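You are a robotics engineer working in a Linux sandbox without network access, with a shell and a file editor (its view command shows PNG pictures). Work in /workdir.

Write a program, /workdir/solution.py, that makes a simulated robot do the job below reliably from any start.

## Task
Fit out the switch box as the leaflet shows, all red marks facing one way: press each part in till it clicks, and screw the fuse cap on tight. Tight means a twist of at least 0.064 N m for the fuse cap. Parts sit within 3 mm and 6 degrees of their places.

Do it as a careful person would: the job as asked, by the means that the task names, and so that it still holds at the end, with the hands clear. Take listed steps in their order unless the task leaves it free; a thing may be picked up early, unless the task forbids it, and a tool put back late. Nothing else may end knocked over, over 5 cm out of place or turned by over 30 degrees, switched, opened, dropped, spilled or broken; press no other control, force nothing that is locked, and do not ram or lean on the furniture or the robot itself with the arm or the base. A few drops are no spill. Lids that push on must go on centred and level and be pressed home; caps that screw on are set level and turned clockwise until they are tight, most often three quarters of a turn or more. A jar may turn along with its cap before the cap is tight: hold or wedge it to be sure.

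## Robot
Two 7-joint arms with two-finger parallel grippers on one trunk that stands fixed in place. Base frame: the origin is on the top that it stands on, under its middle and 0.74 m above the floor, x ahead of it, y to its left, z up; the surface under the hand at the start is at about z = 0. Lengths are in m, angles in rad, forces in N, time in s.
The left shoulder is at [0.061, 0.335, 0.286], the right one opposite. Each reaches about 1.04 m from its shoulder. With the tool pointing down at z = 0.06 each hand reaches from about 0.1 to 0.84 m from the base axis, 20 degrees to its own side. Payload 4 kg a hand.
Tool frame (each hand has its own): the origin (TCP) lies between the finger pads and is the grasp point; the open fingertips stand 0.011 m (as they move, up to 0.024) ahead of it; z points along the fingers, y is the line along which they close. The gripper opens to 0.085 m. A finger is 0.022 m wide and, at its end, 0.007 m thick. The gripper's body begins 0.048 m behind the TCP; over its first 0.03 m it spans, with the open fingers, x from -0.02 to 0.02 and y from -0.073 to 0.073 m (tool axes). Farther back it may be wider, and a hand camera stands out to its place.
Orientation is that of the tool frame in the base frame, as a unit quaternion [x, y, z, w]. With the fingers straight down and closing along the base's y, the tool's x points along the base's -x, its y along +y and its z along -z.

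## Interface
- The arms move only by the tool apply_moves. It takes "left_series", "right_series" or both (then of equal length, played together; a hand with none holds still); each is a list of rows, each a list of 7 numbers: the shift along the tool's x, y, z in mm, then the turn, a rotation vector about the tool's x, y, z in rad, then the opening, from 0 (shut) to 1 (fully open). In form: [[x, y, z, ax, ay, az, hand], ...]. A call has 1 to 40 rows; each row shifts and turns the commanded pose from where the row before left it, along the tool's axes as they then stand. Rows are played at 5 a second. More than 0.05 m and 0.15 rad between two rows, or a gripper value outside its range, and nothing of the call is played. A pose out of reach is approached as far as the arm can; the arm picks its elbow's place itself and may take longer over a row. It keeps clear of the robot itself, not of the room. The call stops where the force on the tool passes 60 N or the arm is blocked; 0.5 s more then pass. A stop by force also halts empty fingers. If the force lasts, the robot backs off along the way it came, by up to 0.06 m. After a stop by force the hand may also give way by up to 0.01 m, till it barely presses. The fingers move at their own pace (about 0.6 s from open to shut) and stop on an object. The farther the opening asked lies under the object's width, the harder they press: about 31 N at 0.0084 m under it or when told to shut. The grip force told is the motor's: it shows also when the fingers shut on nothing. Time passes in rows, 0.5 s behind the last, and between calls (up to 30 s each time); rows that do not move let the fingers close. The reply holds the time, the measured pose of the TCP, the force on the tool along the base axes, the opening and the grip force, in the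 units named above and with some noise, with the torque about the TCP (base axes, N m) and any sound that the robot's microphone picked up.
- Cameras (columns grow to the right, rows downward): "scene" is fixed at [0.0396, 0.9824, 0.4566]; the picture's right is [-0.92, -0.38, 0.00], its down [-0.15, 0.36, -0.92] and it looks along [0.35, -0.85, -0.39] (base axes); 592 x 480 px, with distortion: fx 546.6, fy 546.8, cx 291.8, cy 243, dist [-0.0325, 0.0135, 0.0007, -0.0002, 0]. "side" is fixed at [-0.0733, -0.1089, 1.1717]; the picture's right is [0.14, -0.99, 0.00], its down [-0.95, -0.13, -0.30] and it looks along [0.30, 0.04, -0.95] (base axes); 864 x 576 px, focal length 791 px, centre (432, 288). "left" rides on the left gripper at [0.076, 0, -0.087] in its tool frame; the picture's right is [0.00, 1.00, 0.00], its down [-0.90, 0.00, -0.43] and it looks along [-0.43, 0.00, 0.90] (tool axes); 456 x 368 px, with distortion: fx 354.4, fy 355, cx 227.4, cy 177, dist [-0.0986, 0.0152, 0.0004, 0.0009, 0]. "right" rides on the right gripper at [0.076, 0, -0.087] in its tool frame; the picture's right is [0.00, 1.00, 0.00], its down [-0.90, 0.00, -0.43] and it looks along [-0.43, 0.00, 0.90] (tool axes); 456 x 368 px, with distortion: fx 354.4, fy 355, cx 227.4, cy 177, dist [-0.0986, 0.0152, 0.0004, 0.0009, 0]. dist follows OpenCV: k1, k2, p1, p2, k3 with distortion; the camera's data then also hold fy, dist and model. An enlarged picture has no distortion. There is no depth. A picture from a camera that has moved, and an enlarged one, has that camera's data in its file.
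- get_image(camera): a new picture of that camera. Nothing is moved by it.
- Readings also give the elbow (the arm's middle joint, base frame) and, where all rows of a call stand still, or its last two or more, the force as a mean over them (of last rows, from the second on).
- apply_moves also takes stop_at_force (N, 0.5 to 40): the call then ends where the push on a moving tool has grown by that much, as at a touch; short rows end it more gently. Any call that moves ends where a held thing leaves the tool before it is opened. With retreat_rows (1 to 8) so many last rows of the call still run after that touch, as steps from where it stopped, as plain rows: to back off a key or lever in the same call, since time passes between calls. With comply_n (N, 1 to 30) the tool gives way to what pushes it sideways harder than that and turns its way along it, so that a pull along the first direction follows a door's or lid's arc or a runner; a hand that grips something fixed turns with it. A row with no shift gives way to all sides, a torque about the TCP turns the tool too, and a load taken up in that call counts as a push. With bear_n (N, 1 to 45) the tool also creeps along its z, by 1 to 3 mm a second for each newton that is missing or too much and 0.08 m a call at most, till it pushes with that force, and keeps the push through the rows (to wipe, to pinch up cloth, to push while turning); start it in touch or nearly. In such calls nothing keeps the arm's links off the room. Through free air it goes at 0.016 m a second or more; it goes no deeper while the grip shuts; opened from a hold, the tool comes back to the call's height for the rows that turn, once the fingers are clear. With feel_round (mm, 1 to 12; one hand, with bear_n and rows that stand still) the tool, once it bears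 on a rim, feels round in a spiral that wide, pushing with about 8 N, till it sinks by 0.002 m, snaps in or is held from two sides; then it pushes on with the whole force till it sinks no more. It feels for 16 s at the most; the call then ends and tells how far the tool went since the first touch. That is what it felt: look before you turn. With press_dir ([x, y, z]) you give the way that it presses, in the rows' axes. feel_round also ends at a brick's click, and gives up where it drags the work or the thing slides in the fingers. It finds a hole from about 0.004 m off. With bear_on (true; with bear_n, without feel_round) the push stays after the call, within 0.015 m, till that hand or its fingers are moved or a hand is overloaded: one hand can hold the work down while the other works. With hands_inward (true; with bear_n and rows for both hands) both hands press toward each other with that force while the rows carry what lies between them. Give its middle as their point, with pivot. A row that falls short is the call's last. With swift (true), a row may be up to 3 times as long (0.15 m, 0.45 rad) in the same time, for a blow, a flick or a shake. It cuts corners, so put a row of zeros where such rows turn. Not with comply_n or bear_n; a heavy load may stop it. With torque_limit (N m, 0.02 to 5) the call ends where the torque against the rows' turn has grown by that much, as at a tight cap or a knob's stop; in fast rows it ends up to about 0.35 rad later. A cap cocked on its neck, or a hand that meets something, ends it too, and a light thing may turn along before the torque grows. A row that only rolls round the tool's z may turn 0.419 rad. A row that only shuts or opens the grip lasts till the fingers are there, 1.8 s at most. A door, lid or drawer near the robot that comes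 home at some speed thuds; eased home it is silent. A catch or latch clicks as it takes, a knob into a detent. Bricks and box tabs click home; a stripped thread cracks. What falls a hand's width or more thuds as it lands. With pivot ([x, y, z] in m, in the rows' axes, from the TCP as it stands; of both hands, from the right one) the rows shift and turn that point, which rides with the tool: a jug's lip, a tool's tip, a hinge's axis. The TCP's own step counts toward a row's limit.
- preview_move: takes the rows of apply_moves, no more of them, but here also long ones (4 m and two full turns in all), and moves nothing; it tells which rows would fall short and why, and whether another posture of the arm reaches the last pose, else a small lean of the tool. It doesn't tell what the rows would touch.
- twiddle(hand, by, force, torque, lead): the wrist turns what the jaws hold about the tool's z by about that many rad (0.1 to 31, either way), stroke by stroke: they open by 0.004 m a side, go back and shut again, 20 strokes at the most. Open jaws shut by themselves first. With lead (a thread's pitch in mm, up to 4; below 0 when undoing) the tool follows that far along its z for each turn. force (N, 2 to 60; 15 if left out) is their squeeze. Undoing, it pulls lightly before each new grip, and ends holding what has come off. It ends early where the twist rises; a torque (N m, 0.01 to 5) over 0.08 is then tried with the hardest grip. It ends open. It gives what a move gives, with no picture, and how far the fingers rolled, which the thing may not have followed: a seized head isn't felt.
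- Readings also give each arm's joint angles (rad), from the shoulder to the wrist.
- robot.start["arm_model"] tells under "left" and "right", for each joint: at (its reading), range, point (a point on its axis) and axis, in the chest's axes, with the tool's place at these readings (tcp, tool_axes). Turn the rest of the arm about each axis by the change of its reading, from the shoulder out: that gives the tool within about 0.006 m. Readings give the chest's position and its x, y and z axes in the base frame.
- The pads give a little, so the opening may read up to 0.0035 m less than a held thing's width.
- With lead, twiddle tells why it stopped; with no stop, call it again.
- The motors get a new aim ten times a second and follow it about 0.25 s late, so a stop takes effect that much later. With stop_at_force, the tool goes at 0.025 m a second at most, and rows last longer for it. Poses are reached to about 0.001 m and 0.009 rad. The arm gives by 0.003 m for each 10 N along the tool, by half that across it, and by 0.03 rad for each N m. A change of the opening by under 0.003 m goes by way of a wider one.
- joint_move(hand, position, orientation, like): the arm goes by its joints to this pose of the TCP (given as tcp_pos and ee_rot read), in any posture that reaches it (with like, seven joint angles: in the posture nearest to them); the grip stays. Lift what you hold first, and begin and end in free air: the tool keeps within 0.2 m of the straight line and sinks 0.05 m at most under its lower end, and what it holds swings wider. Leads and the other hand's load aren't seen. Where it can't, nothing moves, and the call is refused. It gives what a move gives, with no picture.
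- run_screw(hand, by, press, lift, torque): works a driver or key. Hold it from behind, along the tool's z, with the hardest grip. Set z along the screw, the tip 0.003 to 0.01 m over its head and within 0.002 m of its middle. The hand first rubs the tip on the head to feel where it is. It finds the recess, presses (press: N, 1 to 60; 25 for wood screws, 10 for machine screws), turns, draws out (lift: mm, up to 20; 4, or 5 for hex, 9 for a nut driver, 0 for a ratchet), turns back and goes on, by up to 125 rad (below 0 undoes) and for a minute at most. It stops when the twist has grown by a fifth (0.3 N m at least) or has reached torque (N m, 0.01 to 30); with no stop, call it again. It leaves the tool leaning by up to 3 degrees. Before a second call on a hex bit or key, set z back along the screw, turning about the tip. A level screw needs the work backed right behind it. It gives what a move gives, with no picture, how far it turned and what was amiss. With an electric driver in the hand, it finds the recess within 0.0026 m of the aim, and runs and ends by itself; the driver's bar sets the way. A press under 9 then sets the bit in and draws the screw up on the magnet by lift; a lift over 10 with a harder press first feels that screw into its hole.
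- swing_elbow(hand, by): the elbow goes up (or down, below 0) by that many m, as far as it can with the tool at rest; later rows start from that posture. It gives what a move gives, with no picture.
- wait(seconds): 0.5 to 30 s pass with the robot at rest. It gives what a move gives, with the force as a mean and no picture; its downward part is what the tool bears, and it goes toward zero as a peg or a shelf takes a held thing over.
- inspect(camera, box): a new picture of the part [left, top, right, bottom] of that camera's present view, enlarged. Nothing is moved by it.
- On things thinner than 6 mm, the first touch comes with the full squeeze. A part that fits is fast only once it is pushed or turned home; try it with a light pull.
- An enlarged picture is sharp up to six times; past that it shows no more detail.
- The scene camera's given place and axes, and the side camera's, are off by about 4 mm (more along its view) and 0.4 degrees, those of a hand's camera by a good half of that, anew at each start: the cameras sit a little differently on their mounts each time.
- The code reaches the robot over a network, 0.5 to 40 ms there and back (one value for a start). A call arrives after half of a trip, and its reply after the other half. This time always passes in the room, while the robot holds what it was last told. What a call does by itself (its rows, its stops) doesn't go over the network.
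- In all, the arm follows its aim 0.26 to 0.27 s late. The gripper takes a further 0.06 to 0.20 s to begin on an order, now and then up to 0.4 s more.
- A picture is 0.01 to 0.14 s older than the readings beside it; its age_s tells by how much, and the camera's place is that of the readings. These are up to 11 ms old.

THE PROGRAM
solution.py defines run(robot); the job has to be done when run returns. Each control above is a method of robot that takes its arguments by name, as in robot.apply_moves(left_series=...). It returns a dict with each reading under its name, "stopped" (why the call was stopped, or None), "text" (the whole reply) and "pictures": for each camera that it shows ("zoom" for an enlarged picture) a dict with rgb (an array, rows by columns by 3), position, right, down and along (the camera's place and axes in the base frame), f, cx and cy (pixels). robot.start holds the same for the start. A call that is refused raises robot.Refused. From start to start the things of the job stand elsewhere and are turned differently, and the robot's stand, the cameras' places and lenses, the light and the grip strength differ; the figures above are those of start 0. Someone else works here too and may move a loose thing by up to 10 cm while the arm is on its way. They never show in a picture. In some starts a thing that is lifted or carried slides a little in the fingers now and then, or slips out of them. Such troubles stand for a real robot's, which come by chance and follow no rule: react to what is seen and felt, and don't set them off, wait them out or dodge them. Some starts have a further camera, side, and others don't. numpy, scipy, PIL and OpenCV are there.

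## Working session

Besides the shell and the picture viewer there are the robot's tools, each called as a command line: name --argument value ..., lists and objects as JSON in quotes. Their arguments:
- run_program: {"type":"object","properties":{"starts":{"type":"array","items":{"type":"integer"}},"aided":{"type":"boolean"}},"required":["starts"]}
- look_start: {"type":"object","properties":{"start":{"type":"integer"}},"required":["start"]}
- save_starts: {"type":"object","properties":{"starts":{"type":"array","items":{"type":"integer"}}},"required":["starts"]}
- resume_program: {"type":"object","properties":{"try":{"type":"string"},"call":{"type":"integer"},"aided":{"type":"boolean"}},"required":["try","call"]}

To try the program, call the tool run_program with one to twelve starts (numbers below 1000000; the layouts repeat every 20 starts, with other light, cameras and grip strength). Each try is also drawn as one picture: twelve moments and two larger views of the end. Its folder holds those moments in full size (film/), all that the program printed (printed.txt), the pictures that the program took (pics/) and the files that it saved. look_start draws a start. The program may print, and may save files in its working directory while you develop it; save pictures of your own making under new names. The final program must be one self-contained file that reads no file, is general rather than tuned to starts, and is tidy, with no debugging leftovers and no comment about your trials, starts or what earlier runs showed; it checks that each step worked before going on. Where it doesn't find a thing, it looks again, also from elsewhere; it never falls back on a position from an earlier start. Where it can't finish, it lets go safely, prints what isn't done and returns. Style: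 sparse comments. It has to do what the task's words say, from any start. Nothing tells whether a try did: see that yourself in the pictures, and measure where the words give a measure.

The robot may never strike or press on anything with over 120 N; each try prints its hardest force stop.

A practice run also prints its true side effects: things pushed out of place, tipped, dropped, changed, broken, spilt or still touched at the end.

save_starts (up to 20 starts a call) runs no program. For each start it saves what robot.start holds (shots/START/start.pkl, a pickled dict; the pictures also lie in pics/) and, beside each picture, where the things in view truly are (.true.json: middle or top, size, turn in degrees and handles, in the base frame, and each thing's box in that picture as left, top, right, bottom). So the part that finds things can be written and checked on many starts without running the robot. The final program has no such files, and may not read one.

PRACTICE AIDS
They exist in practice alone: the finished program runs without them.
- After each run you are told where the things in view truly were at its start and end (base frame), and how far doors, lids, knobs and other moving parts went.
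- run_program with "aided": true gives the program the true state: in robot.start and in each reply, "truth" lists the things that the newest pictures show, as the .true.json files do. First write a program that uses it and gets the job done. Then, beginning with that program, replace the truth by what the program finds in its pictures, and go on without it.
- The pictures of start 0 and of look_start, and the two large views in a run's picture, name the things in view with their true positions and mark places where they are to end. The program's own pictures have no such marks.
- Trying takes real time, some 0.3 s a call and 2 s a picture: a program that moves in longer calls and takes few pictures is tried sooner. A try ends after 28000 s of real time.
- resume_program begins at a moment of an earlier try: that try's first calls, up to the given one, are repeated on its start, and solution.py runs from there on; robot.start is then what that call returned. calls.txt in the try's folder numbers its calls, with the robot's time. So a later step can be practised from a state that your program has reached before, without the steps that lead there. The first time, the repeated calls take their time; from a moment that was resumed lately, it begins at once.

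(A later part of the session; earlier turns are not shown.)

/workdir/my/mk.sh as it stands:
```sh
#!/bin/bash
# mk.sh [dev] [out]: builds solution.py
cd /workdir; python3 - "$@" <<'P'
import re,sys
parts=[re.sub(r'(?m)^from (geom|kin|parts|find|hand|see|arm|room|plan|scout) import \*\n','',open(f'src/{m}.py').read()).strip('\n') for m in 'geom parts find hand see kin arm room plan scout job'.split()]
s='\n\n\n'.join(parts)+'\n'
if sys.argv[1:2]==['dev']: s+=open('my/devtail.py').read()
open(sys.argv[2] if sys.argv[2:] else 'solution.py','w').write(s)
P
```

```bash
cd /workdir && cat src/job.py my/devtail.py my/replay.py
```

```text
from scout import *

# The leaflet's steps: kind, place of its foot in the box's frame, and height of the foot where it first touches (mm).
BACK_ROW = ('pilot lamp', 'narrow switch', 'three-pin socket', 'fan regulator')
FRONT_ROW = ('fuse holder', 'narrow switch', 'two-pin socket', 'wide switch')
STEPS = [(kind, (x, y, 24), 42) for y, row in zip(SLOT_Y, (BACK_ROW, FRONT_ROW)) for x, kind in zip(SLOT_X, row)]
STEPS += [('frame', (0, y, 42), 54) for y in SLOT_Y]
STEPS += [('fuse', (SLOT_X[0], SLOT_Y[1], 36), 60), ('knob', (SLOT_X[3], SLOT_Y[0], 54), 65), ('fuse cap', (SLOT_X[0], SLOT_Y[1], 58), 68),
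          ('adaptor', (SLOT_X[2], SLOT_Y[0], 38.5), 54), ('night lamp', (SLOT_X[2], SLOT_Y[1], 38), 54)]
# Opening of the fingers, and height above the foot, at which the fingertips press a part home (mm).
PRESS = {kind: (37, 30) for kind in PARTS} | {'frame': (50, 10), 'fuse': (0, 31.7), 'knob': (0, 16.5), 'adaptor': (10, 48), 'night lamp': (0, 61)}
SILENT = ('fuse', 'fuse cap')
STIFFNESS = np.array([6700, 6700, 3300])
CAP_TWIST = 0.12
ATTEMPTS = 10


class Job:
    def __init__(self, robot):
        self.room = Room(robot)
        self.scout, self.planner = Scout(self.room), Planner(self.room)
        self.fitted = []

    def goals(self, kind, seat):
        """Poses in which the part may be let go at its seat, and their costs. The fuse may fall the last bit."""
        goals = twins(SHAPES[kind], self.room.box.T @ pose(p=seat))
        if kind == 'fuse':
            return np.r_[lifted(goals, 0.005), lifted(goals, 0.011)], np.repeat([0, 0.5], len(goals))
        return goals, np.zeros(len(goals))

    def holding(self, arm):
        return arm.gap > max(width(arm.held, arm.grasp) - 0.0055, 0.0012)

    def pick(self, arm, part, grasp):
        """Takes the part up, unless a closer look shows that it is not as thought."""
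        room, planned = self.room, part.T @ grasp
        part.failed.append((arm, planned))
        room.rise(arm)
        arm.grip(WIDEST)
        room.travel(arm, backed(planned, STAND_OFF))
        seen = self.scout.examine(arm, part)
        self.scout.scan(arm)
        if seen not in room.things or not seen.sure or seen.kind != part.kind or np.abs(seen.T - part.T)[:3].max(0) @ [1, 0, 1, 15] > 0.25:
            part.failed.pop()
            return False
        T, across = seen.T @ grasp, width(seen, grasp)
        opening, space = self.planner.opening(seen, grasp)
        if space < 0:
            return False
        arm.grip(opening)
        arm.go(backed(T, 0.045))
        if arm.line(T, 0.005, stop_at_force=5) or np.linalg.norm(arm.T[:3, 3] - T[:3, 3]) > 0.003:
            arm.line(backed(T, 0.06))
            raise Trouble(f'the fingers did not get round the {part.kind}')
        arm.grip(across - 0.01)
        off = inv(arm.T) @ T
        arm.held, arm.grasp = seen, grasp @ inv(pose(rot(Y, rotvec(off[:3, :3])[1]), off[:3, 3] * (X + Z)))
        room.things.remove(seen)
        if arm.gap > across + 0.002 or not self.holding(arm):
            self.let_go(arm, opening)
            self.scout.doubt(seen.middle)
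            raise Trouble(f'the {part.kind} was not in the grip')
        room.rise(arm)
        return True

    def let_go(self, arm, opening=None):
        opening, arm.held = opening or width(arm.held, arm.grasp) + 0.007, None
        arm.grip(opening)
        arm.line(backed(arm.aim, 0.05), 0.015)
        self.room.rise(arm)

    def put_down(self, arm, goal):
        part = arm.held
        self.room.travel(arm, aloft(goal @ arm.grasp, arm.outline()))
        self.scout.track_held(arm)
        arm.go(lifted(goal, 0.012) @ arm.grasp)
        arm.line(lifted(goal, -0.004) @ arm.grasp, 0.001, stop_at_force=2.5)
        part.views = []
        self.room.things.append(part)
        self.let_go(arm, width(part, arm.grasp) + 0.016)

    def recover(self):
        """Frees both hands, putting down what they hold."""
        for arm in self.room.arms:
            if arm.held and not self.holding(arm):
                self.scout.doubt(arm.held.middle)
                arm.held = None
            self.room.rise(arm)
            for attitude in (np.eye(3), arm.held.T[:3, :3]) if arm.held else ():
                goal = self.planner.goal(arm, *self.planner.stages(arm.held, attitude[None]))
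                if goal is not None:
                    self.put_down(arm, goal)
                    break

    def fetch(self, kind, seat):
        """Takes up a part so that it can be fitted, and gives the arm; or else brings it a step nearer to that."""
        planner = self.planner
        self.scout.seek({kind: 1})
        if not self.room.of(kind):
            raise Trouble(f'no {kind} was found')
        part = max(self.room.of(kind), key=lambda part: part.fit + part.sure - 0.1 * len(part.failed))
        plan = planner.transfer(part, *self.goals(kind, seat), True)
        if plan and plan[3] < 3:
            return plan[0] if self.pick(plan[0], part, plan[1]) else None
        sides = rot(np.array([X, -X, Y, -Y]), np.pi / 2)
        staging = planner.transfer(part, *planner.stages(part, np.eye(3)[None]), False)
        if plan and (not staging or plan[3] < staging[3] + 1.5):
            return plan[0] if self.pick(plan[0], part, plan[1]) else None
        staging = staging or planner.transfer(part, *planner.stages(part, sides), False)
        if not staging:
            self.room.things.remove(part)
            self.scout.doubt(part.middle)
            raise Trouble(f'no way to grip the {kind}')
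        arm, grasp, goal, _ = staging
        if self.pick(arm, part, grasp):
            self.put_down(arm, goal)
        return None

    def line_up(self, arm, seat, entry):
        """Brings the held part to just over its seat, going by the newest pictures; gives its goal."""
        room, scout = self.room, self.scout
        for _ in range(5):
            goal = self.planner.goal(arm, *self.goals(arm.held.kind, seat))
            if goal is None:
                raise Trouble(f'the {arm.held.kind} cannot be fitted as it is held')
            place = inv(room.box.T) @ goal
            room.travel(arm, aloft(goal @ arm.grasp, arm.outline()))
            for height in (0.006, 0.003):
                scout.track_held(arm)
                if not scout.track_box(arm) or not self.planner.can_put(arm, arm.held, arm.grasp, room.box.T @ place):
                    break
                goal = room.box.T @ place
                arm.go(lifted(goal, entry + height - goal[2, 3]) @ arm.grasp)
            else:
                return goal
        raise Trouble(f'the {arm.held.kind} could not be lined up')

    def push_in(self, arm, goal, entry):
        """Lowers the held part and presses it home; tells whether it got there."""
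        part, down = arm.held, (-arm.T[2, :3]).tolist()
        stopped = arm.line(goal @ arm.grasp, 0.0013, stop_at_force=5)
        force = 5 if part.kind in SILENT else 18
        if stopped and part.T[2, 3] > entry - 0.003 and self.holding(arm):
            arm.rows([STILL] * 5, bear_n=max(force, 8), feel_round=3, press_dir=down)
        if part.kind != 'fuse' and part.T[2, 3] < entry - 0.003:
            arm.rows([STILL] * 6, bear_n=force, press_dir=down)
        return self.holding(arm) and -0.004 < part.T[2, 3] - goal[2, 3] < 0.0025

    def ease(self, arm, push):
        """Takes the side load off the held part and bears on it lightly, so that letting go doesn't unlatch it."""
        arm.rows([STILL] * 3)
        load = (arm.read('contact_force') - push * Z) @ arm.T[:3, :3]
        arm.rows([[*np.clip(load / STIFFNESS / MM, -2, 2), 0, 0, 0], STILL])

    def screw(self, arm):
        """Turns the cap on till it is tight."""
        cap = arm.held
        axis = apply(inv(arm.grasp), cap.shape.middle)
        free_turn = arm.chain.range[6, 1] - 0.15 - arm.q[6] * arm.chain.sign[6]
        if free_turn > 0.2:
            arm.rows([[0, 0, 0, 0, 0, 0.2]] * min(int(free_turn / 0.2), 20), bear_n=4, pivot=axis.tolist(), torque_limit=0.15)
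        centred = pose(arm.T[:3, :3], apply(arm.T, axis * (X + Y)))
        arm.held = None
        arm.grip(width(cap, arm.grasp) + 0.008)
        arm.go(centred)
        for _ in range(4):
            stopped = arm.call('twiddle', hand=arm.hand, by=6.3, force=15, torque=CAP_TWIST, lead=2)
            arm.aim, arm.opening = arm.T, arm.gap
            if stopped:
                break
        arm.line(backed(arm.aim, 0.05), 0.015)
        self.room.rise(arm)
        return 'torque' in (stopped or '')

    def press(self, kind, seat):
        """Presses a fitted part home with the fingertips, on its rim or its top."""
        room, (gap, height), turn = self.room, np.multiply(PRESS[kind], MM), 0
        if kind == 'three-pin socket' and 'adaptor' in dict(self.fitted):
            gap, turn = 0.0425, np.pi / 2
        G = np.array([pose(rot(Z, turn + k * np.pi) @ rot(Y, lean) @ DOWN) @ pose(p=-tip(gap) * Z) for k in (0, 1) for lean in (0, 0.2, -0.2)])
        G = lifted(G, height + 0.011 * np.abs(G[:, 2, 0]))
        costs = [strain(arm, room.box.T @ pose(p=seat) @ G, 0.05) + (arm is not room.active) * 0.1 for arm in room.arms]
        k, i = np.unravel_index(np.argmin(costs), np.shape(costs))
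        arm = room.arms[k]
        arm.grip(gap)
        for _ in range(3):
            room.travel(arm, aloft(room.box.T @ pose(p=seat) @ G[i], arm.outline()))
            if self.scout.track_box(arm):
                T = room.box.T @ pose(p=seat) @ G[i]
                arm.go(lifted(T, 0.022))
                arm.line(lifted(T, -0.002), 0.0015, stop_at_force=4)
                arm.rows([STILL] * 5, bear_n=4 if kind == 'fuse' else 15, press_dir=(-T[2, :3]).tolist())
                room.rise(arm)
                return

    def latch(self):
        """Presses parts home, the newest and those near it first, till every one has been heard to click."""
        _, newest = self.fitted[-1]
        for kind, seat in sorted(self.fitted, key=lambda fitted: np.linalg.norm((fitted[1] - newest) * [1, 1, 0.1]))[:5]:
            if self.room.readings['clicks'] < sum(kind not in SILENT for kind, _ in self.fitted) and kind not in SILENT:
                self.press(kind, seat)

    def seated(self, arm, kind, seat):
        """Checks by eye that the part sits at its seat; if it does, it counts as a piece of the box from now on."""
        room = self.room
        view = self.scout.look(arm, apply(room.box.T @ pose(p=seat), SHAPES[kind].corners), 0.01)
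        seen = judged(kind, room.box.T @ pose(p=seat), [view], (0.001, 0.001, 0.002, 0.01, 0.01, 0.02))
        if seen.fit < 0.5:
            return False
        solids, marks = ([(points + seat / MM, paint) for points, paint in pieces] for pieces in (seen.shape.solids, seen.shape.marks))
        room.box.shape = Shape(room.box.shape.solids + solids, room.box.shape.marks + marks, 2)
        return True

    def fit(self, kind, seat, entry):
        arm = self.fetch(kind, seat)
        if not arm:
            return False
        for _ in range(3):
            if self.push_in(arm, self.line_up(arm, seat, entry), entry):
                break
            if not self.holding(arm):
                raise Trouble(f'the {kind} slipped')
            self.room.rise(arm)
        else:
            raise Trouble(f'the {kind} did not go in')
        if kind == 'fuse cap':
            if not self.screw(arm):
                raise Trouble('the fuse cap did not get tight')
            seat = seat - 0.0035 * Z
        else:
            self.ease(arm, 0 if kind == 'fuse' else 4)
            self.let_go(arm)
        if not self.seated(arm, kind, seat):
            self.scout.doubt(self.room.box.middle)
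            raise Trouble(f'the {kind} is not at its seat')
        self.fitted.append((kind, seat))
        self.scout.wanted[kind] -= 1
        return True

    def step(self, kind, seat, entry):
        for _ in range(ATTEMPTS):
            try:
                self.recover()
                if self.fit(kind, seat, entry):
                    break
            except Trouble as trouble:
                print(f'{kind}: {trouble}')
        else:
            raise Trouble(f'the {kind} could not be fitted')
        if kind == 'fuse':
            self.press(kind, seat)
        self.latch()

    def work(self):
        self.scout.survey()
        self.scout.seek(PARTS)
        for kind, seat, entry in STEPS:
            self.step(kind, np.array(seat) * MM, entry * MM)

    def finish(self):
        self.recover()
        for arm in self.room.arms:
            self.room.park(arm)


def run(robot):
    job = Job(robot)
    for stage in (job.work, job.finish):
        try:
            stage()
        except Trouble as trouble:
            print(f'Stopped: {trouble}.')
    undone = [kind for kind, _, _ in STEPS[len(job.fitted):]]
    print(f'Not done: {", ".join(undone)}.' if undone else 'The switch box is fitted out.')


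# ---- development harness ----
import pickle, time, traceback
np.set_printoptions(precision=1, suppress=True, linewidth=200)
LOG = []
class Recorder:
    def __init__(s, robot): s.robot, s.start, s.Refused, s.calls, s.t, s.n = robot, robot.start, robot.Refused, [], 0, 0
    def __getattr__(s, name):
        def call(**k):
            s.n += 1
            try: r = getattr(s.robot, name)(**k)
            except s.robot.Refused as e:
                s.calls.append((name, k, str(e))); say('REFUSED', name, str(e)[:200]); raise
            keep = dict(r)
            if 'pictures' in r: keep['pictures'] = {c: dict(p, rgb=int(p['rgb'].sum())) for c, p in r['pictures'].items()}
            s.calls.append((name, k, keep)); s.t = r.get('t', s.t)
            if name != 'inspect':
                extra = [l for l in r['text'].split('\n') if not l.startswith(('left_', 'right_', 'chest', 't:', 'stops so far')) and 'joints allow' not in l and not l.startswith('truth')]
                h = k.get('hand') or ('left' if 'left_series' in k else 'right')
                opts = {a: b for a, b in k.items() if a in ('stop_at_force', 'bear_n', 'feel_round', 'torque_limit')}
                if extra or opts or name == 'twiddle': say('  ', name[:5], h[0], opts or '', np.array(r[h + '_tcp_pos']) * 1000, 'F', r[h + '_contact_force'], 'gap', r[h + '_finger_gap'], ' / '.join(extra)[:330])
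            return r
        return call
def say(*a):
    LOG.append(f'{REC.n:4d} {REC.t:6.1f} ' + ' '.join(map(str, a)))
    if ECHO: print(LOG[-1])
def ps(T): return f"{T[:3, 3] * 1000} yaw {np.degrees(np.arctan2(T[1, 0], T[0, 0])):.1f} tilt {np.degrees(np.arccos(min(1, T[2, 2]))):.1f}"
def ts(t): return t and f"{t.kind} mid {t.middle * 1000} yaw {np.degrees(np.arctan2(t.T[1, 0], t.T[0, 0])):.1f} tilt {np.degrees(np.arccos(min(1, t.T[2, 2]))):.1f} fit {t.fit:.2f} v{len(t.views)}"
def delta(A, B): D = inv(A) @ B; return f"{D[:3, 3] * 1000} {np.degrees(rotvec(D[:3, :3]))}"
def wrap(cls, name, before=None, after=None):
    f = getattr(cls, name)
    def g(*a, **k):
        b = before(*a, **k) if before else None
        r = f(*a, **k)
        if after: after(r, b, *a, **k)
        return r
    setattr(cls, name, g)
ECHO, STASH = False, {}
_support, _judged = support, judged
def support(*a, **k):
    r = STASH['support'] = _support(*a, **k); return r
def judged(*a, **k):
    r = _judged(*a, **k); STASH.setdefault('judged', []).append(r); STASH['judged'] = STASH['judged'][-9:]; return r
wrap(Scout, 'survey', after=lambda r, b, s: say('table', s.room.table.ravel() * 1000, *[f'| {t.kind} {ps(t.T)}' for t in s.room.of('leaflet', 'tray', 'rack', 'box')]))
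wrap(Scout, 'calibrate', after=lambda r, b, s, arm: say('calib', arm.hand, delta(np.eye(4), arm.mount), 'box', ps(s.room.box.T), 'sup %.2f' % STASH['support'][0]))
wrap(Scout, 'find_box', after=lambda r, b, s, arm: say('FOUND BOX', ps(s.room.box.T), 'sup %.2f' % STASH['support'][0]))
wrap(Scout, 'add', after=lambda r, b, s, part: say('add', ts(part)))
wrap(Scout, 'visit', after=lambda r, b, s, spot, d, *a, **k: say('visit', r.hand, spot * 1000, d))
wrap(Scout, 'examine', after=lambda r, b, s, arm, part: say('examined', part.kind, '->', delta(part.T, r.T) if r else 'GONE'))
wrap(Scout, 'doubt', after=lambda r, b, s, spot=None: spot is not None and say('DOUBT', spot * 1000))
wrap(Scout, 'seek', after=lambda r, b, s, c: (len(c) > 1 or not r) and say('seek', r, len(s.room.of(*PARTS)), 'parts'))
wrap(Scout, 'track_box', lambda s, *a: s.room.box.T, lambda r, b, s, *a: say('box', delta(b, s.room.box.T), 'sup %.2f %.0f' % STASH['support']))
wrap(Scout, 'track_held', lambda s, arm: arm.grasp, lambda r, b, s, arm: say('held', (inv(arm.grasp)[:3, 3] - inv(b)[:3, 3]) * 1000, np.degrees(rotvec(inv(arm.grasp)[:3, :3] @ b[:3, :3])), 'fit %.2f %.2f' % (STASH['judged'][0].fit, max(t.fit for t in STASH['judged'][1:]))))
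wrap(Planner, 'transfer', after=lambda r, b, s, part, g, c, fitting: say('plan', 'direct' if fitting else 'STAGE', r and f"{r[0].hand} cost {r[3]:.1f} lean {np.degrees(np.arccos(np.clip(-r[1][2, 2], -1, 1))):.0f} goal {r[2][:3, 3] * 1000}"))
wrap(Job, 'step', lambda s, kind, *a: say('==', kind), lambda r, b, s, kind, *a: say('done', kind, 'clicks', s.room.readings['clicks']))
wrap(Job, 'pick', after=lambda r, b, s, arm, part, G: say('pick', r, 'gap %.1f' % (arm.gap * 1000)))
wrap(Job, 'push_in', lambda s, arm, goal, e: say('over', delta(goal, arm.held.T)), lambda r, b, s, arm, goal, e: say('in', r, delta(goal, arm.held.T)))
wrap(Job, 'ease', after=lambda r, b, s, arm, p: say('eased', arm.read('contact_force')))
wrap(Job, 'seated', after=lambda r, b, s, arm, kind, seat: say('seated', r, delta(s.room.box.T @ pose(p=seat), STASH['judged'][-1].T), 'fit %.2f' % STASH['judged'][-1].fit))
wrap(Job, 'press', lambda s, kind, seat: say('PRESS', kind))
_init = Trouble.__init__
def _trouble(s, *a): _init(s, *a); say('TROUBLE', *a)
Trouble.__init__ = _trouble
_run = run
def run(robot):
    global REC
    REC, t0 = Recorder(robot), time.process_time()
    try: _run(REC)
    except Exception: say('CRASH', traceback.format_exc()); print(LOG[-1])
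    say('end cpu %.0f' % (time.process_time() - t0)); print(LOG[-1])
    if type(robot).__name__ != 'Replay':
        open('log.txt', 'w').write('\n'.join(LOG) + '\n'); pickle.dump((dict(robot.start), REC.calls), open('rec.pkl', 'wb'))
# replay.py RUN [from-call]: runs the present source against a recorded try, up to the first call that differs
import sys,pickle,subprocess,cv2,numpy as np,glob,os
class Diverged(BaseException): pass
class Replay:
    replay=True
    class Refused(Exception): pass
    def __init__(s,run,loose=False,stop=None):
        s.dir=f'/workdir/runs/{run}'; s.start,s.calls=pickle.load(open(s.dir+'/rec.pkl','rb')); s.files=sorted(glob.glob(s.dir+'/pics/*_zoom.png')); s.k=0; s.i=0; s.loose=loose; s.stop=stop
    def __getattr__(s,name):
        def call(**k):
            if s.i>=len(s.calls) or s.i==s.stop: raise Diverged('end')
            n,kk,r=s.calls[s.i]; s.i+=1
            if n!=name or (name=='joint_move' and np.abs(np.subtract(k['position'],kk['position'])).max()>0.02): raise Diverged(f'call {s.i}: {name} vs {n}')
            if isinstance(r,str): raise s.Refused(r)
            r=dict(r)
            if name=='inspect':
                p=r['pictures']['zoom']; rgb=cv2.imread(s.files[s.k])[:,:,::-1].copy(); s.k+=1; assert int(rgb.sum())==p['rgb']; r['pictures']={'zoom':dict(p,rgb=rgb)}
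            return r
        return call
def program(path=None):
    if not path: path=f'/tmp/dev_{os.getpid()}.py'; subprocess.run(['/workdir/my/mk.sh','dev',path])
    g={'__name__':'sol'}; exec(compile(open(path).read(),path,'exec'),g); return g
def until(run,stop,g=None):
    "replays up to call `stop`; gives the program's globals and the job"
    g=g or program(); jobs=[]; g['wrap'](g['Job'],'__init__',lambda s,r:jobs.append(s))
    try: g['run'](Replay(run,stop=stop))
    except Diverged as e: print('stopped:',e)
    return g,jobs[0]
if __name__=='__main__':
    g,job=until(sys.argv[1],int(sys.argv[3]) if sys.argv[3:] else None)
    print('\n'.join(l for l in g['LOG'] if int(l[:4])>=int((sys.argv+[0])[2])))
```

```bash
cd /workdir && ls runs | tail -8; wc runs/021_start0/log.txt; cut -c1-190 runs/021_start0/log.txt | head -170
```

```text
019_start38
019_start39
020_start4
020_start9
021_start0
021_start4
021_start5
021_start9
  597  7481 39094 runs/021_start0/log.txt
  24   56.4 visit right [359.5 -30.7  21. ] 0.42
  26   61.3 visit right [359.5 -30.7  21. ] 0.3
  28   65.9 visit right [359.5 -30.7  21. ] 0.42
  30   72.2 visit right [359.5 -30.7  21. ] 0.3
  31   72.2 calib right [0.3 1.2 0.2] [-0.1  0.  -0.2] box [353.8 -30.2  -0.1] yaw -91.8 tilt 0.0 sup 0.88
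  33   83.8 visit left [361.3 -30.4  20.9] 0.42
  35   88.4 visit left [361.3 -30.4  20.9] 0.3
  37   93.1 visit left [361.3 -30.4  20.9] 0.42
  39  106.7 visit left [361.3 -30.4  20.9] 0.3
  40  106.7 calib left [ 0.5 -1.4 -1.8] [-0.1  0.  -0.2] box [353. -30.  -0.] yaw -91.9 tilt 0.0 sup 0.97
  40  106.7 table [ -52. -644.  744.  624.] | leaflet [534.9 -14.2  -0. ] yaw -89.9 tilt 0.0 | box [353. -30.  -0.] yaw -91.9 tilt 0.0 | tray [363.1 284.   -0. ] yaw 88.9 tilt 0.0 | tray [ 3
  41  112.7 visit left [312. 536.   0.] 0.34
  43  112.7 add fan regulator mid [306.3 365.1  24.5] yaw -152.4 tilt 0.0 fit 0.96 v1
  44  112.7 add two-pin socket mid [307.2 522.7  15. ] yaw 130.6 tilt 0.0 fit 0.97 v1
  45  112.7 add fuse holder mid [489.1 364.4  23.9] yaw 35.8 tilt 9.0 fit 0.60 v1
  47  122.5 visit left [ 224. -288.    0.] 0.34
  48  122.5 add frame mid [ 380.1 -273.7    9. ] yaw 91.1 tilt 0.0 fit 0.56 v1
  49  122.5 add night lamp mid [ 220.8 -289.    22.3] yaw 86.6 tilt 44.3 fit 0.85 v1
  50  122.5 add fuse cap mid [ 298.3 -439.1   14. ] yaw 36.5 tilt 0.0 fit 0.91 v1
  51  130.1 visit left [420. 352.   0.] 0.34
  53  130.1 add three-pin socket mid [400.5 333.5  19. ] yaw 92.5 tilt 0.0 fit 0.89 v1
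  54  130.1 add narrow switch mid [430.  408.1  21. ] yaw 12.6 tilt 0.0 fit 0.93 v1
  55  130.1 add narrow switch mid [258.  229.8  21. ] yaw -178.6 tilt 0.0 fit 0.88 v1
  56  130.1 add narrow switch mid [265.3 232.2  27.2] yaw -176.0 tilt 3.4 fit 0.74 v1
  57  138.4 visit left [640. 244.   0.] 0.34
  59  138.4 add pilot lamp mid [623.1 241.9  16.5] yaw 91.9 tilt 0.0 fit 0.95 v1
  61  138.4 add fuse mid [525.6 246.9  16.3] yaw 0.8 tilt 24.0 fit 0.60 v1
  62  144.1 visit left [196. -32.   0.] 0.34
  64  144.1 add adaptor mid [152.6  90.3  24. ] yaw -29.4 tilt 0.0 fit 0.84 v1
  65  144.1 add wide switch mid [195.6 -36.5  17. ] yaw -29.6 tilt 0.0 fit 0.91 v1
  67  153.3 visit right [ 432. -544.    0.] 0.34
  69  153.3 add fuse mid [ 527.4 -457.3   17.1] yaw -106.4 tilt 21.5 fit 0.54 v1
  70  153.3 add knob mid [ 425.8 -543.7    8.3] yaw 38.2 tilt 0.0 fit 0.92 v1
  71  153.3 add knob mid [ 464.2 -338.4   16.9] yaw 176.3 tilt 121.2 fit 0.57 v1
  72  153.3 add fuse mid [ 492.9 -465.6   17.9] yaw -10.7 tilt 33.3 fit 0.51 v1
  73  160.5 visit right [ 220.8 -289.    22.3] 0.25
  74  160.5 add night lamp mid [ 224.8 -287.7   29.1] yaw 88.1 tilt 49.6 fit 0.71 v2
  74  160.5 examined night lamp -> [  1.1 -10.3   2.2] [-5.3  1.   3.4]
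  76  172.0 visit left [489.1 364.4  23.9] 0.25
  77  172.0 add fuse holder mid [490.5 361.7  22. ] yaw 29.0 tilt 0.0 fit 0.88 v1
  77  172.0 examined fuse holder -> [-0.6 -6.1 -1.2] [-9.  -0.1 -6.8]
  78  174.0 visit left [525.6 246.9  16.3] 0.25
  79  174.0 examined fuse -> GONE
  81  181.7 visit left [ 380.1 -273.7    9. ] 0.25
  82  181.7 add frame mid [ 380.3 -271.    16. ] yaw 91.0 tilt 0.0 fit 0.66 v2
  82  181.7 examined frame -> [ 2.7 -0.2  7. ] [-0.  -0.  -0.1]
  83  188.7 visit left [ 273.5 -376.    19.8] 0.25
  84  188.7 add fuse mid [ 271.9 -378.1   19.8] yaw -11.6 tilt 0.0 fit 0.85 v1
  84  188.7 examined fuse -> [ 2.1 -1.6  0. ] [-0.  -0.   0.3]
  85  193.0 visit left [265.3 232.2  27.2] 0.25
  86  193.0 add narrow switch mid [256.8 230.2  21. ] yaw -178.9 tilt 0.0 fit 0.82 v2
  86  193.0 examined narrow switch -> [ 9.8  0.6 -5.8] [-1.9 -2.8 -2.8]
  87  201.3 visit left [ 464.2 -338.4   16.9] 0.25
  88  201.3 add fuse mid [ 467.8 -327.2   15.7] yaw -5.5 tilt 59.8 fit 0.88 v1
  88  201.3 examined knob -> [10.7  9.6  7.5] [ -48.8 -115.5   37.9]
  89  211.8 visit left [ 467.8 -327.2   15.7] 0.25
  90  211.8 add fuse mid [ 474.6 -329.6   11.4] yaw 93.2 tilt 89.7 fit 0.88 v2
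  90  211.8 examined fuse -> [16.1 -6.4 31.2] [  -4.2 -145.2  -16.2]
  93  225.6 visit right [ 527.4 -457.3   17.1] 0.25
  94  225.6 add fuse mid [ 532.6 -440.    15.8] yaw 53.6 tilt 25.3 fit 0.58 v1
  94  225.6 examined fuse -> [-25.5  -2.1   5. ] [-4.1 29.   3.6]
  95  234.1 visit right [ 532.6 -440.    15.8] 0.25
  96  234.1 examined fuse -> GONE
  97  238.3 visit right [ 492.9 -465.6   17.9] 0.25
  98  238.3 examined fuse -> GONE
  99  243.7 visit right [ 676. -516.    0.] 0.34
 101  243.7 add knob mid [ 736.9 -578.4   19.3] yaw -55.2 tilt 64.8 fit 0.45 v1
 102  246.7 visit right [ 736.9 -578.4   19.3] 0.25
 103  246.7 add fuse holder mid [ 741.6 -564.    28.1] yaw -1.0 tilt 121.8 fit 0.63 v2
 103  246.7 examined knob -> [-10.9  32.2   8.7] [92.2 51.3 -3.9]
 104  250.8 visit right [ 741.6 -564.    28.1] 0.25
 105  250.8 add fuse holder mid [ 741.8 -564.    27.8] yaw -1.1 tilt 122.6 fit 0.62 v3
 105  250.8 examined fuse holder -> [-0.   0.   0.1] [ 1.  -0.   0.1]
 107  271.2 visit left [668. 548.   0.] 0.34
 110  278.1 visit left [ -16. -360.    0.] 0.34
 111  278.1 TROUBLE no clear way
 114  291.3 visit left [-20. 344.   0.] 0.34
 117  301.6 visit left [ 276. -244.    0.] 0.34
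 119  301.6 add fuse mid [ 204.8 -312.3   17.7] yaw -11.3 tilt 26.6 fit 0.65 v1
 121  311.8 visit left [ 204.8 -312.3   17.7] 0.25
 122  311.8 add night lamp mid [ 218.5 -286.2   34.5] yaw -7.8 tilt 0.0 fit 0.54 v1
 122  311.8 examined fuse -> [ 5.4 32.  13.6] [24.3 10.8  5.9]
 123  319.4 visit left [ 218.5 -286.2   34.5] 0.25
 124  319.4 add night lamp mid [ 221.1 -283.3   32.6] yaw 80.3 tilt 33.4 fit 0.53 v2
 124  319.4 examined night lamp -> [19.   3.9  3.2] [-24.3 -27.6  84.6]
 125  332.2 visit left [ 221.1 -283.3   32.6] 0.25
 126  332.2 add night lamp mid [ 220.2 -290.7   34.3] yaw -3.9 tilt 33.1 fit 0.71 v1
 126  332.2 examined night lamp -> [-1.   0.4  2.3] [ 11.6  -7.2 -83.5]
 127  341.6 visit left [ 220.2 -290.7   34.3] 0.25
 128  341.6 examined night lamp -> GONE
 131  355.8 visit right [ 136. -624.    0.] 0.34
 133  355.8 add knob mid [ 277.9 -647.4   18.7] yaw -33.3 tilt 64.9 fit 0.51 v1
 134  358.4 visit right [ 277.9 -647.4   18.7] 0.25
 135  358.4 add fan regulator mid [ 278.3 -652.5   35.7] yaw 93.5 tilt 130.0 fit 0.56 v2
 135  358.4 examined knob -> [29.1  3.1 23.3] [ -22.9 -134.    49.9]
 136  368.6 visit right [ 278.3 -652.5   35.7] 0.25
 137  368.6 add fan regulator mid [ 292.6 -660.6   22.5] yaw -174.3 tilt 149.9 fit 0.55 v3
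 137  368.6 examined fan regulator -> [-2.1  6.4 10.9] [-41.6 -26.3 -85.1]
 139  377.3 visit right [ 588. -464.    0.] 0.34
 144  391.5 visit left [604. 480.   0.] 0.34
 147  397.5 visit right [ 160. -500.    0.] 0.34
 150  400.0 visit right [ 292. -488.    0.] 0.34
 152  400.0 add knob mid [ 409.9 -643.3   19. ] yaw 103.4 tilt 62.5 fit 0.44 v1
 153  400.0 add fuse mid [ 398.1 -467.8   14.7] yaw -177.9 tilt 26.0 fit 0.55 v1
 156  400.0 add knob mid [  70.7 -395.6   18.2] yaw -24.6 tilt 114.2 fit 0.41 v1
 157  408.5 visit right [ 398.1 -467.8   14.7] 0.25
 158  408.5 examined fuse -> GONE
 159  414.8 visit right [ 409.9 -643.3   19. ] 0.25
 160  414.8 add two-pin socket mid [ 409.1 -650.5   35.2] yaw 18.5 tilt 128.8 fit 0.60 v1
 160  414.8 examined knob -> [-12.7  22.8  15.1] [ 65.5 -91.5  60.8]
 161  422.4 visit right [ 409.1 -650.5   35.2] 0.25
 162  422.4 add two-pin socket mid [ 426.9 -656.1   26.9] yaw -0.8 tilt 27.0 fit 0.59 v2
 162  422.4 examined two-pin socket -> [ 2.3 -6.1 44.8] [  0.3 146.5  19.8]
 163  426.3 visit right [ 426.9 -656.1   26.9] 0.25
 164  426.3 add two-pin socket mid [ 427.6 -656.2   26.8] yaw -179.9 tilt 27.0 fit 0.57 v3
 164  426.3 examined two-pin socket -> [-1.1  0.  -0. ] [0.  1.6 0.2]
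 164  426.3 seek False 18 parts
 164  426.3 == pilot lamp
 164  426.3 plan direct left cost 1.2 lean 8 goal [397.5  31.1  24. ]
 168  441.0 add pilot lamp mid [623.3 241.8  16.5] yaw 91.8 tilt 0.0 fit 0.95 v1
 168  441.0 examined pilot lamp -> [-0.1 -0.2 -0. ] [ 0.  -0.  -0.1]
 172  446.3    apply l {'stop_at_force': 5} [623.6 243.2  44. ] F [0.2, 0.1, 0.8] gap 0.0651 
 174  448.8 pick True gap 44.9
 177  457.0 held [-1.4  0.1  0.8] [-0.   0.1  0. ] fit 0.73 0.73
 178  457.0 box [ 0.4 -0.6 -0. ] [ 0. -0. -0.] sup 0.95 1155
 180  458.6 held [-0.   0.  -0.3] [ 0.  -0.5 -0. ] fit 0.72 0.77
 181  458.6 box [ 0.1 -0.5 -0. ] [ 0.  0. -0.] sup 0.82 747
 182  459.8 over [ 0.3  0.5 21.1] [ 0.2 -0.   0.1]
 183  461.8    apply l {'stop_at_force': 5} [396.9  28.6  84.7] F [0.3, 0.8, -0.9] gap 0.0449 stopped in row 7 (left hand): the force on the tool changed by as much as was asked; the command
 184  467.3    apply l {'bear_n': 18, 'feel_round': 3} [397.1  29.   68.4] F [0.4, -0.2, 0.3] gap 0.0449 the left tool went since the first touch: [-0.0002, 0.0, -0.0057] / heard: snap / sto
 185  469.0    apply l {'bear_n': 18} [397.2  28.9  68.4] F [-3.3, 3.4, 16.7] gap 0.0449 
 185  469.0 in True [-1.5  0.7 -0.3] [0.  0.4 0.8]
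 187  471.1 eased [-1.   1.3 12.6]
 191  474.7 seated True [-0.1  0.3 -0. ] [0.1 0.  0.4] fit 0.79
 191  474.7 done pilot lamp clicks 1
 191  474.7 == narrow switch
 191  474.7 plan direct left cost 0.0 lean 0 goal [395.6   5.6  24. ]
 194  479.4 add narrow switch mid [430.3 407.5  21. ] yaw 12.7 tilt 0.0 fit 0.93 v1
 194  479.4 examined narrow switch -> [ 0.1 -0.6 -0. ] [-0. -0.  0.]
 196  479.4 add knob mid [424.9 427.7  18.7] yaw -163.0 tilt 78.7 fit 0.46 v1
 199  486.0    apply l {'stop_at_force': 5} [430.2 407.5  45.5] F [-0.1, -0.4, -0.1] gap 0.0648 
 201  488.6 pick True gap 44.7
 203  491.8 held [-0.7  0.1  0.7] [ 0.  -0.1 -0. ] fit 0.60 0.62
 204  491.8 box [-0.2  0.6  0. ] [ 0.  -0.   0.1] sup 0.84 1516
 206  493.5 held [-0.2  0.1  0.3] [ 0.   0.6 -0. ] fit 0.61 0.63
 207  493.5 box [-0.  -0.7  0. ] [ 0.   0.  -0.3] sup 0.91 953
 208  494.6 over [-0.1  0.3 21.2] [-0.1 -0.2 -0.2]
 209  498.4    apply l {'stop_at_force': 5} [396.3   5.5  71.3] F [0.9, 0.0, -0.4] gap 0.0447 stopped in row 17 (left hand): the force on the tool changed by as much as was asked; the comman
 210  500.2    apply l {'bear_n': 18} [396.7   5.5  65.7] F [-3.3, 6.9, 18.8] gap 0.0447 heard: snap
 210  500.2 in True [-1.1  0.8 -1. ] [ 0.  -0.2 -0.1]
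 212  502.2 eased [-0.7  5.3 12.2]
 216  505.8 seated True [-0.1  0.3 -0.6] [0.1 0.  0. ] fit 0.80
 216  505.8 done narrow switch clicks 2
 216  505.8 == three-pin socket
 216  505.8 plan direct left cost 0.1 lean 0 goal [394.3 -31.8  24. ]
 219  514.9 add three-pin socket mid [401.  333.6  19. ] yaw 92.5 tilt 0.0 fit 0.92 v1
 219  514.9 examined three-pin socket -> [ 0.1 -0.4  0. ] [-0. -0. -0.]
 223  520.3    apply l {'stop_at_force': 5} [401.1 333.3  46.1] F [0.7, 0.0, -1.0] gap 0.0649 
 225  523.0 pick True gap 45.4
 227  530.6 held [-0.3  0.1 -0.2] [-0.  -0.7  0. ] fit 0.55 0.55
 228  530.6 box [0.1 0.9 0. ] [0.  0.  0.2] sup 0.83 1206
 230  532.2 held [ 0.5  0.  -0.6] [-0.   0.6  0. ] fit 0.54 0.57
 231  532.2 box [-0.2 -0.8  0. ] [0. 0. 0.] sup 0.86 1057
 232  533.3 over [-0.4 -0.2 20.9] [ 0.   0.1 -0.1]
 233  537.3    apply l {'stop_at_force': 5} [394.5 -31.6  68.2] F [0.1, -0.1, 2.4] gap 0.0454 
 234  539.0    apply l {'bear_n': 18} [394.9 -31.3  67.3] F [-3.1, 3.8, 16.7] gap 0.0454 heard: snap
 234  539.0 in True [0.1 0.6 1. ] [ 0.1  0.  -0.1]
 236  541.1 eased [-1.6  3.  14.6]
 240  544.5 seated True [0.4 0.  0.9] [ 0.  -0.2 -0.2] fit 0.72
 240  544.5 done three-pin socket clicks 3
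```

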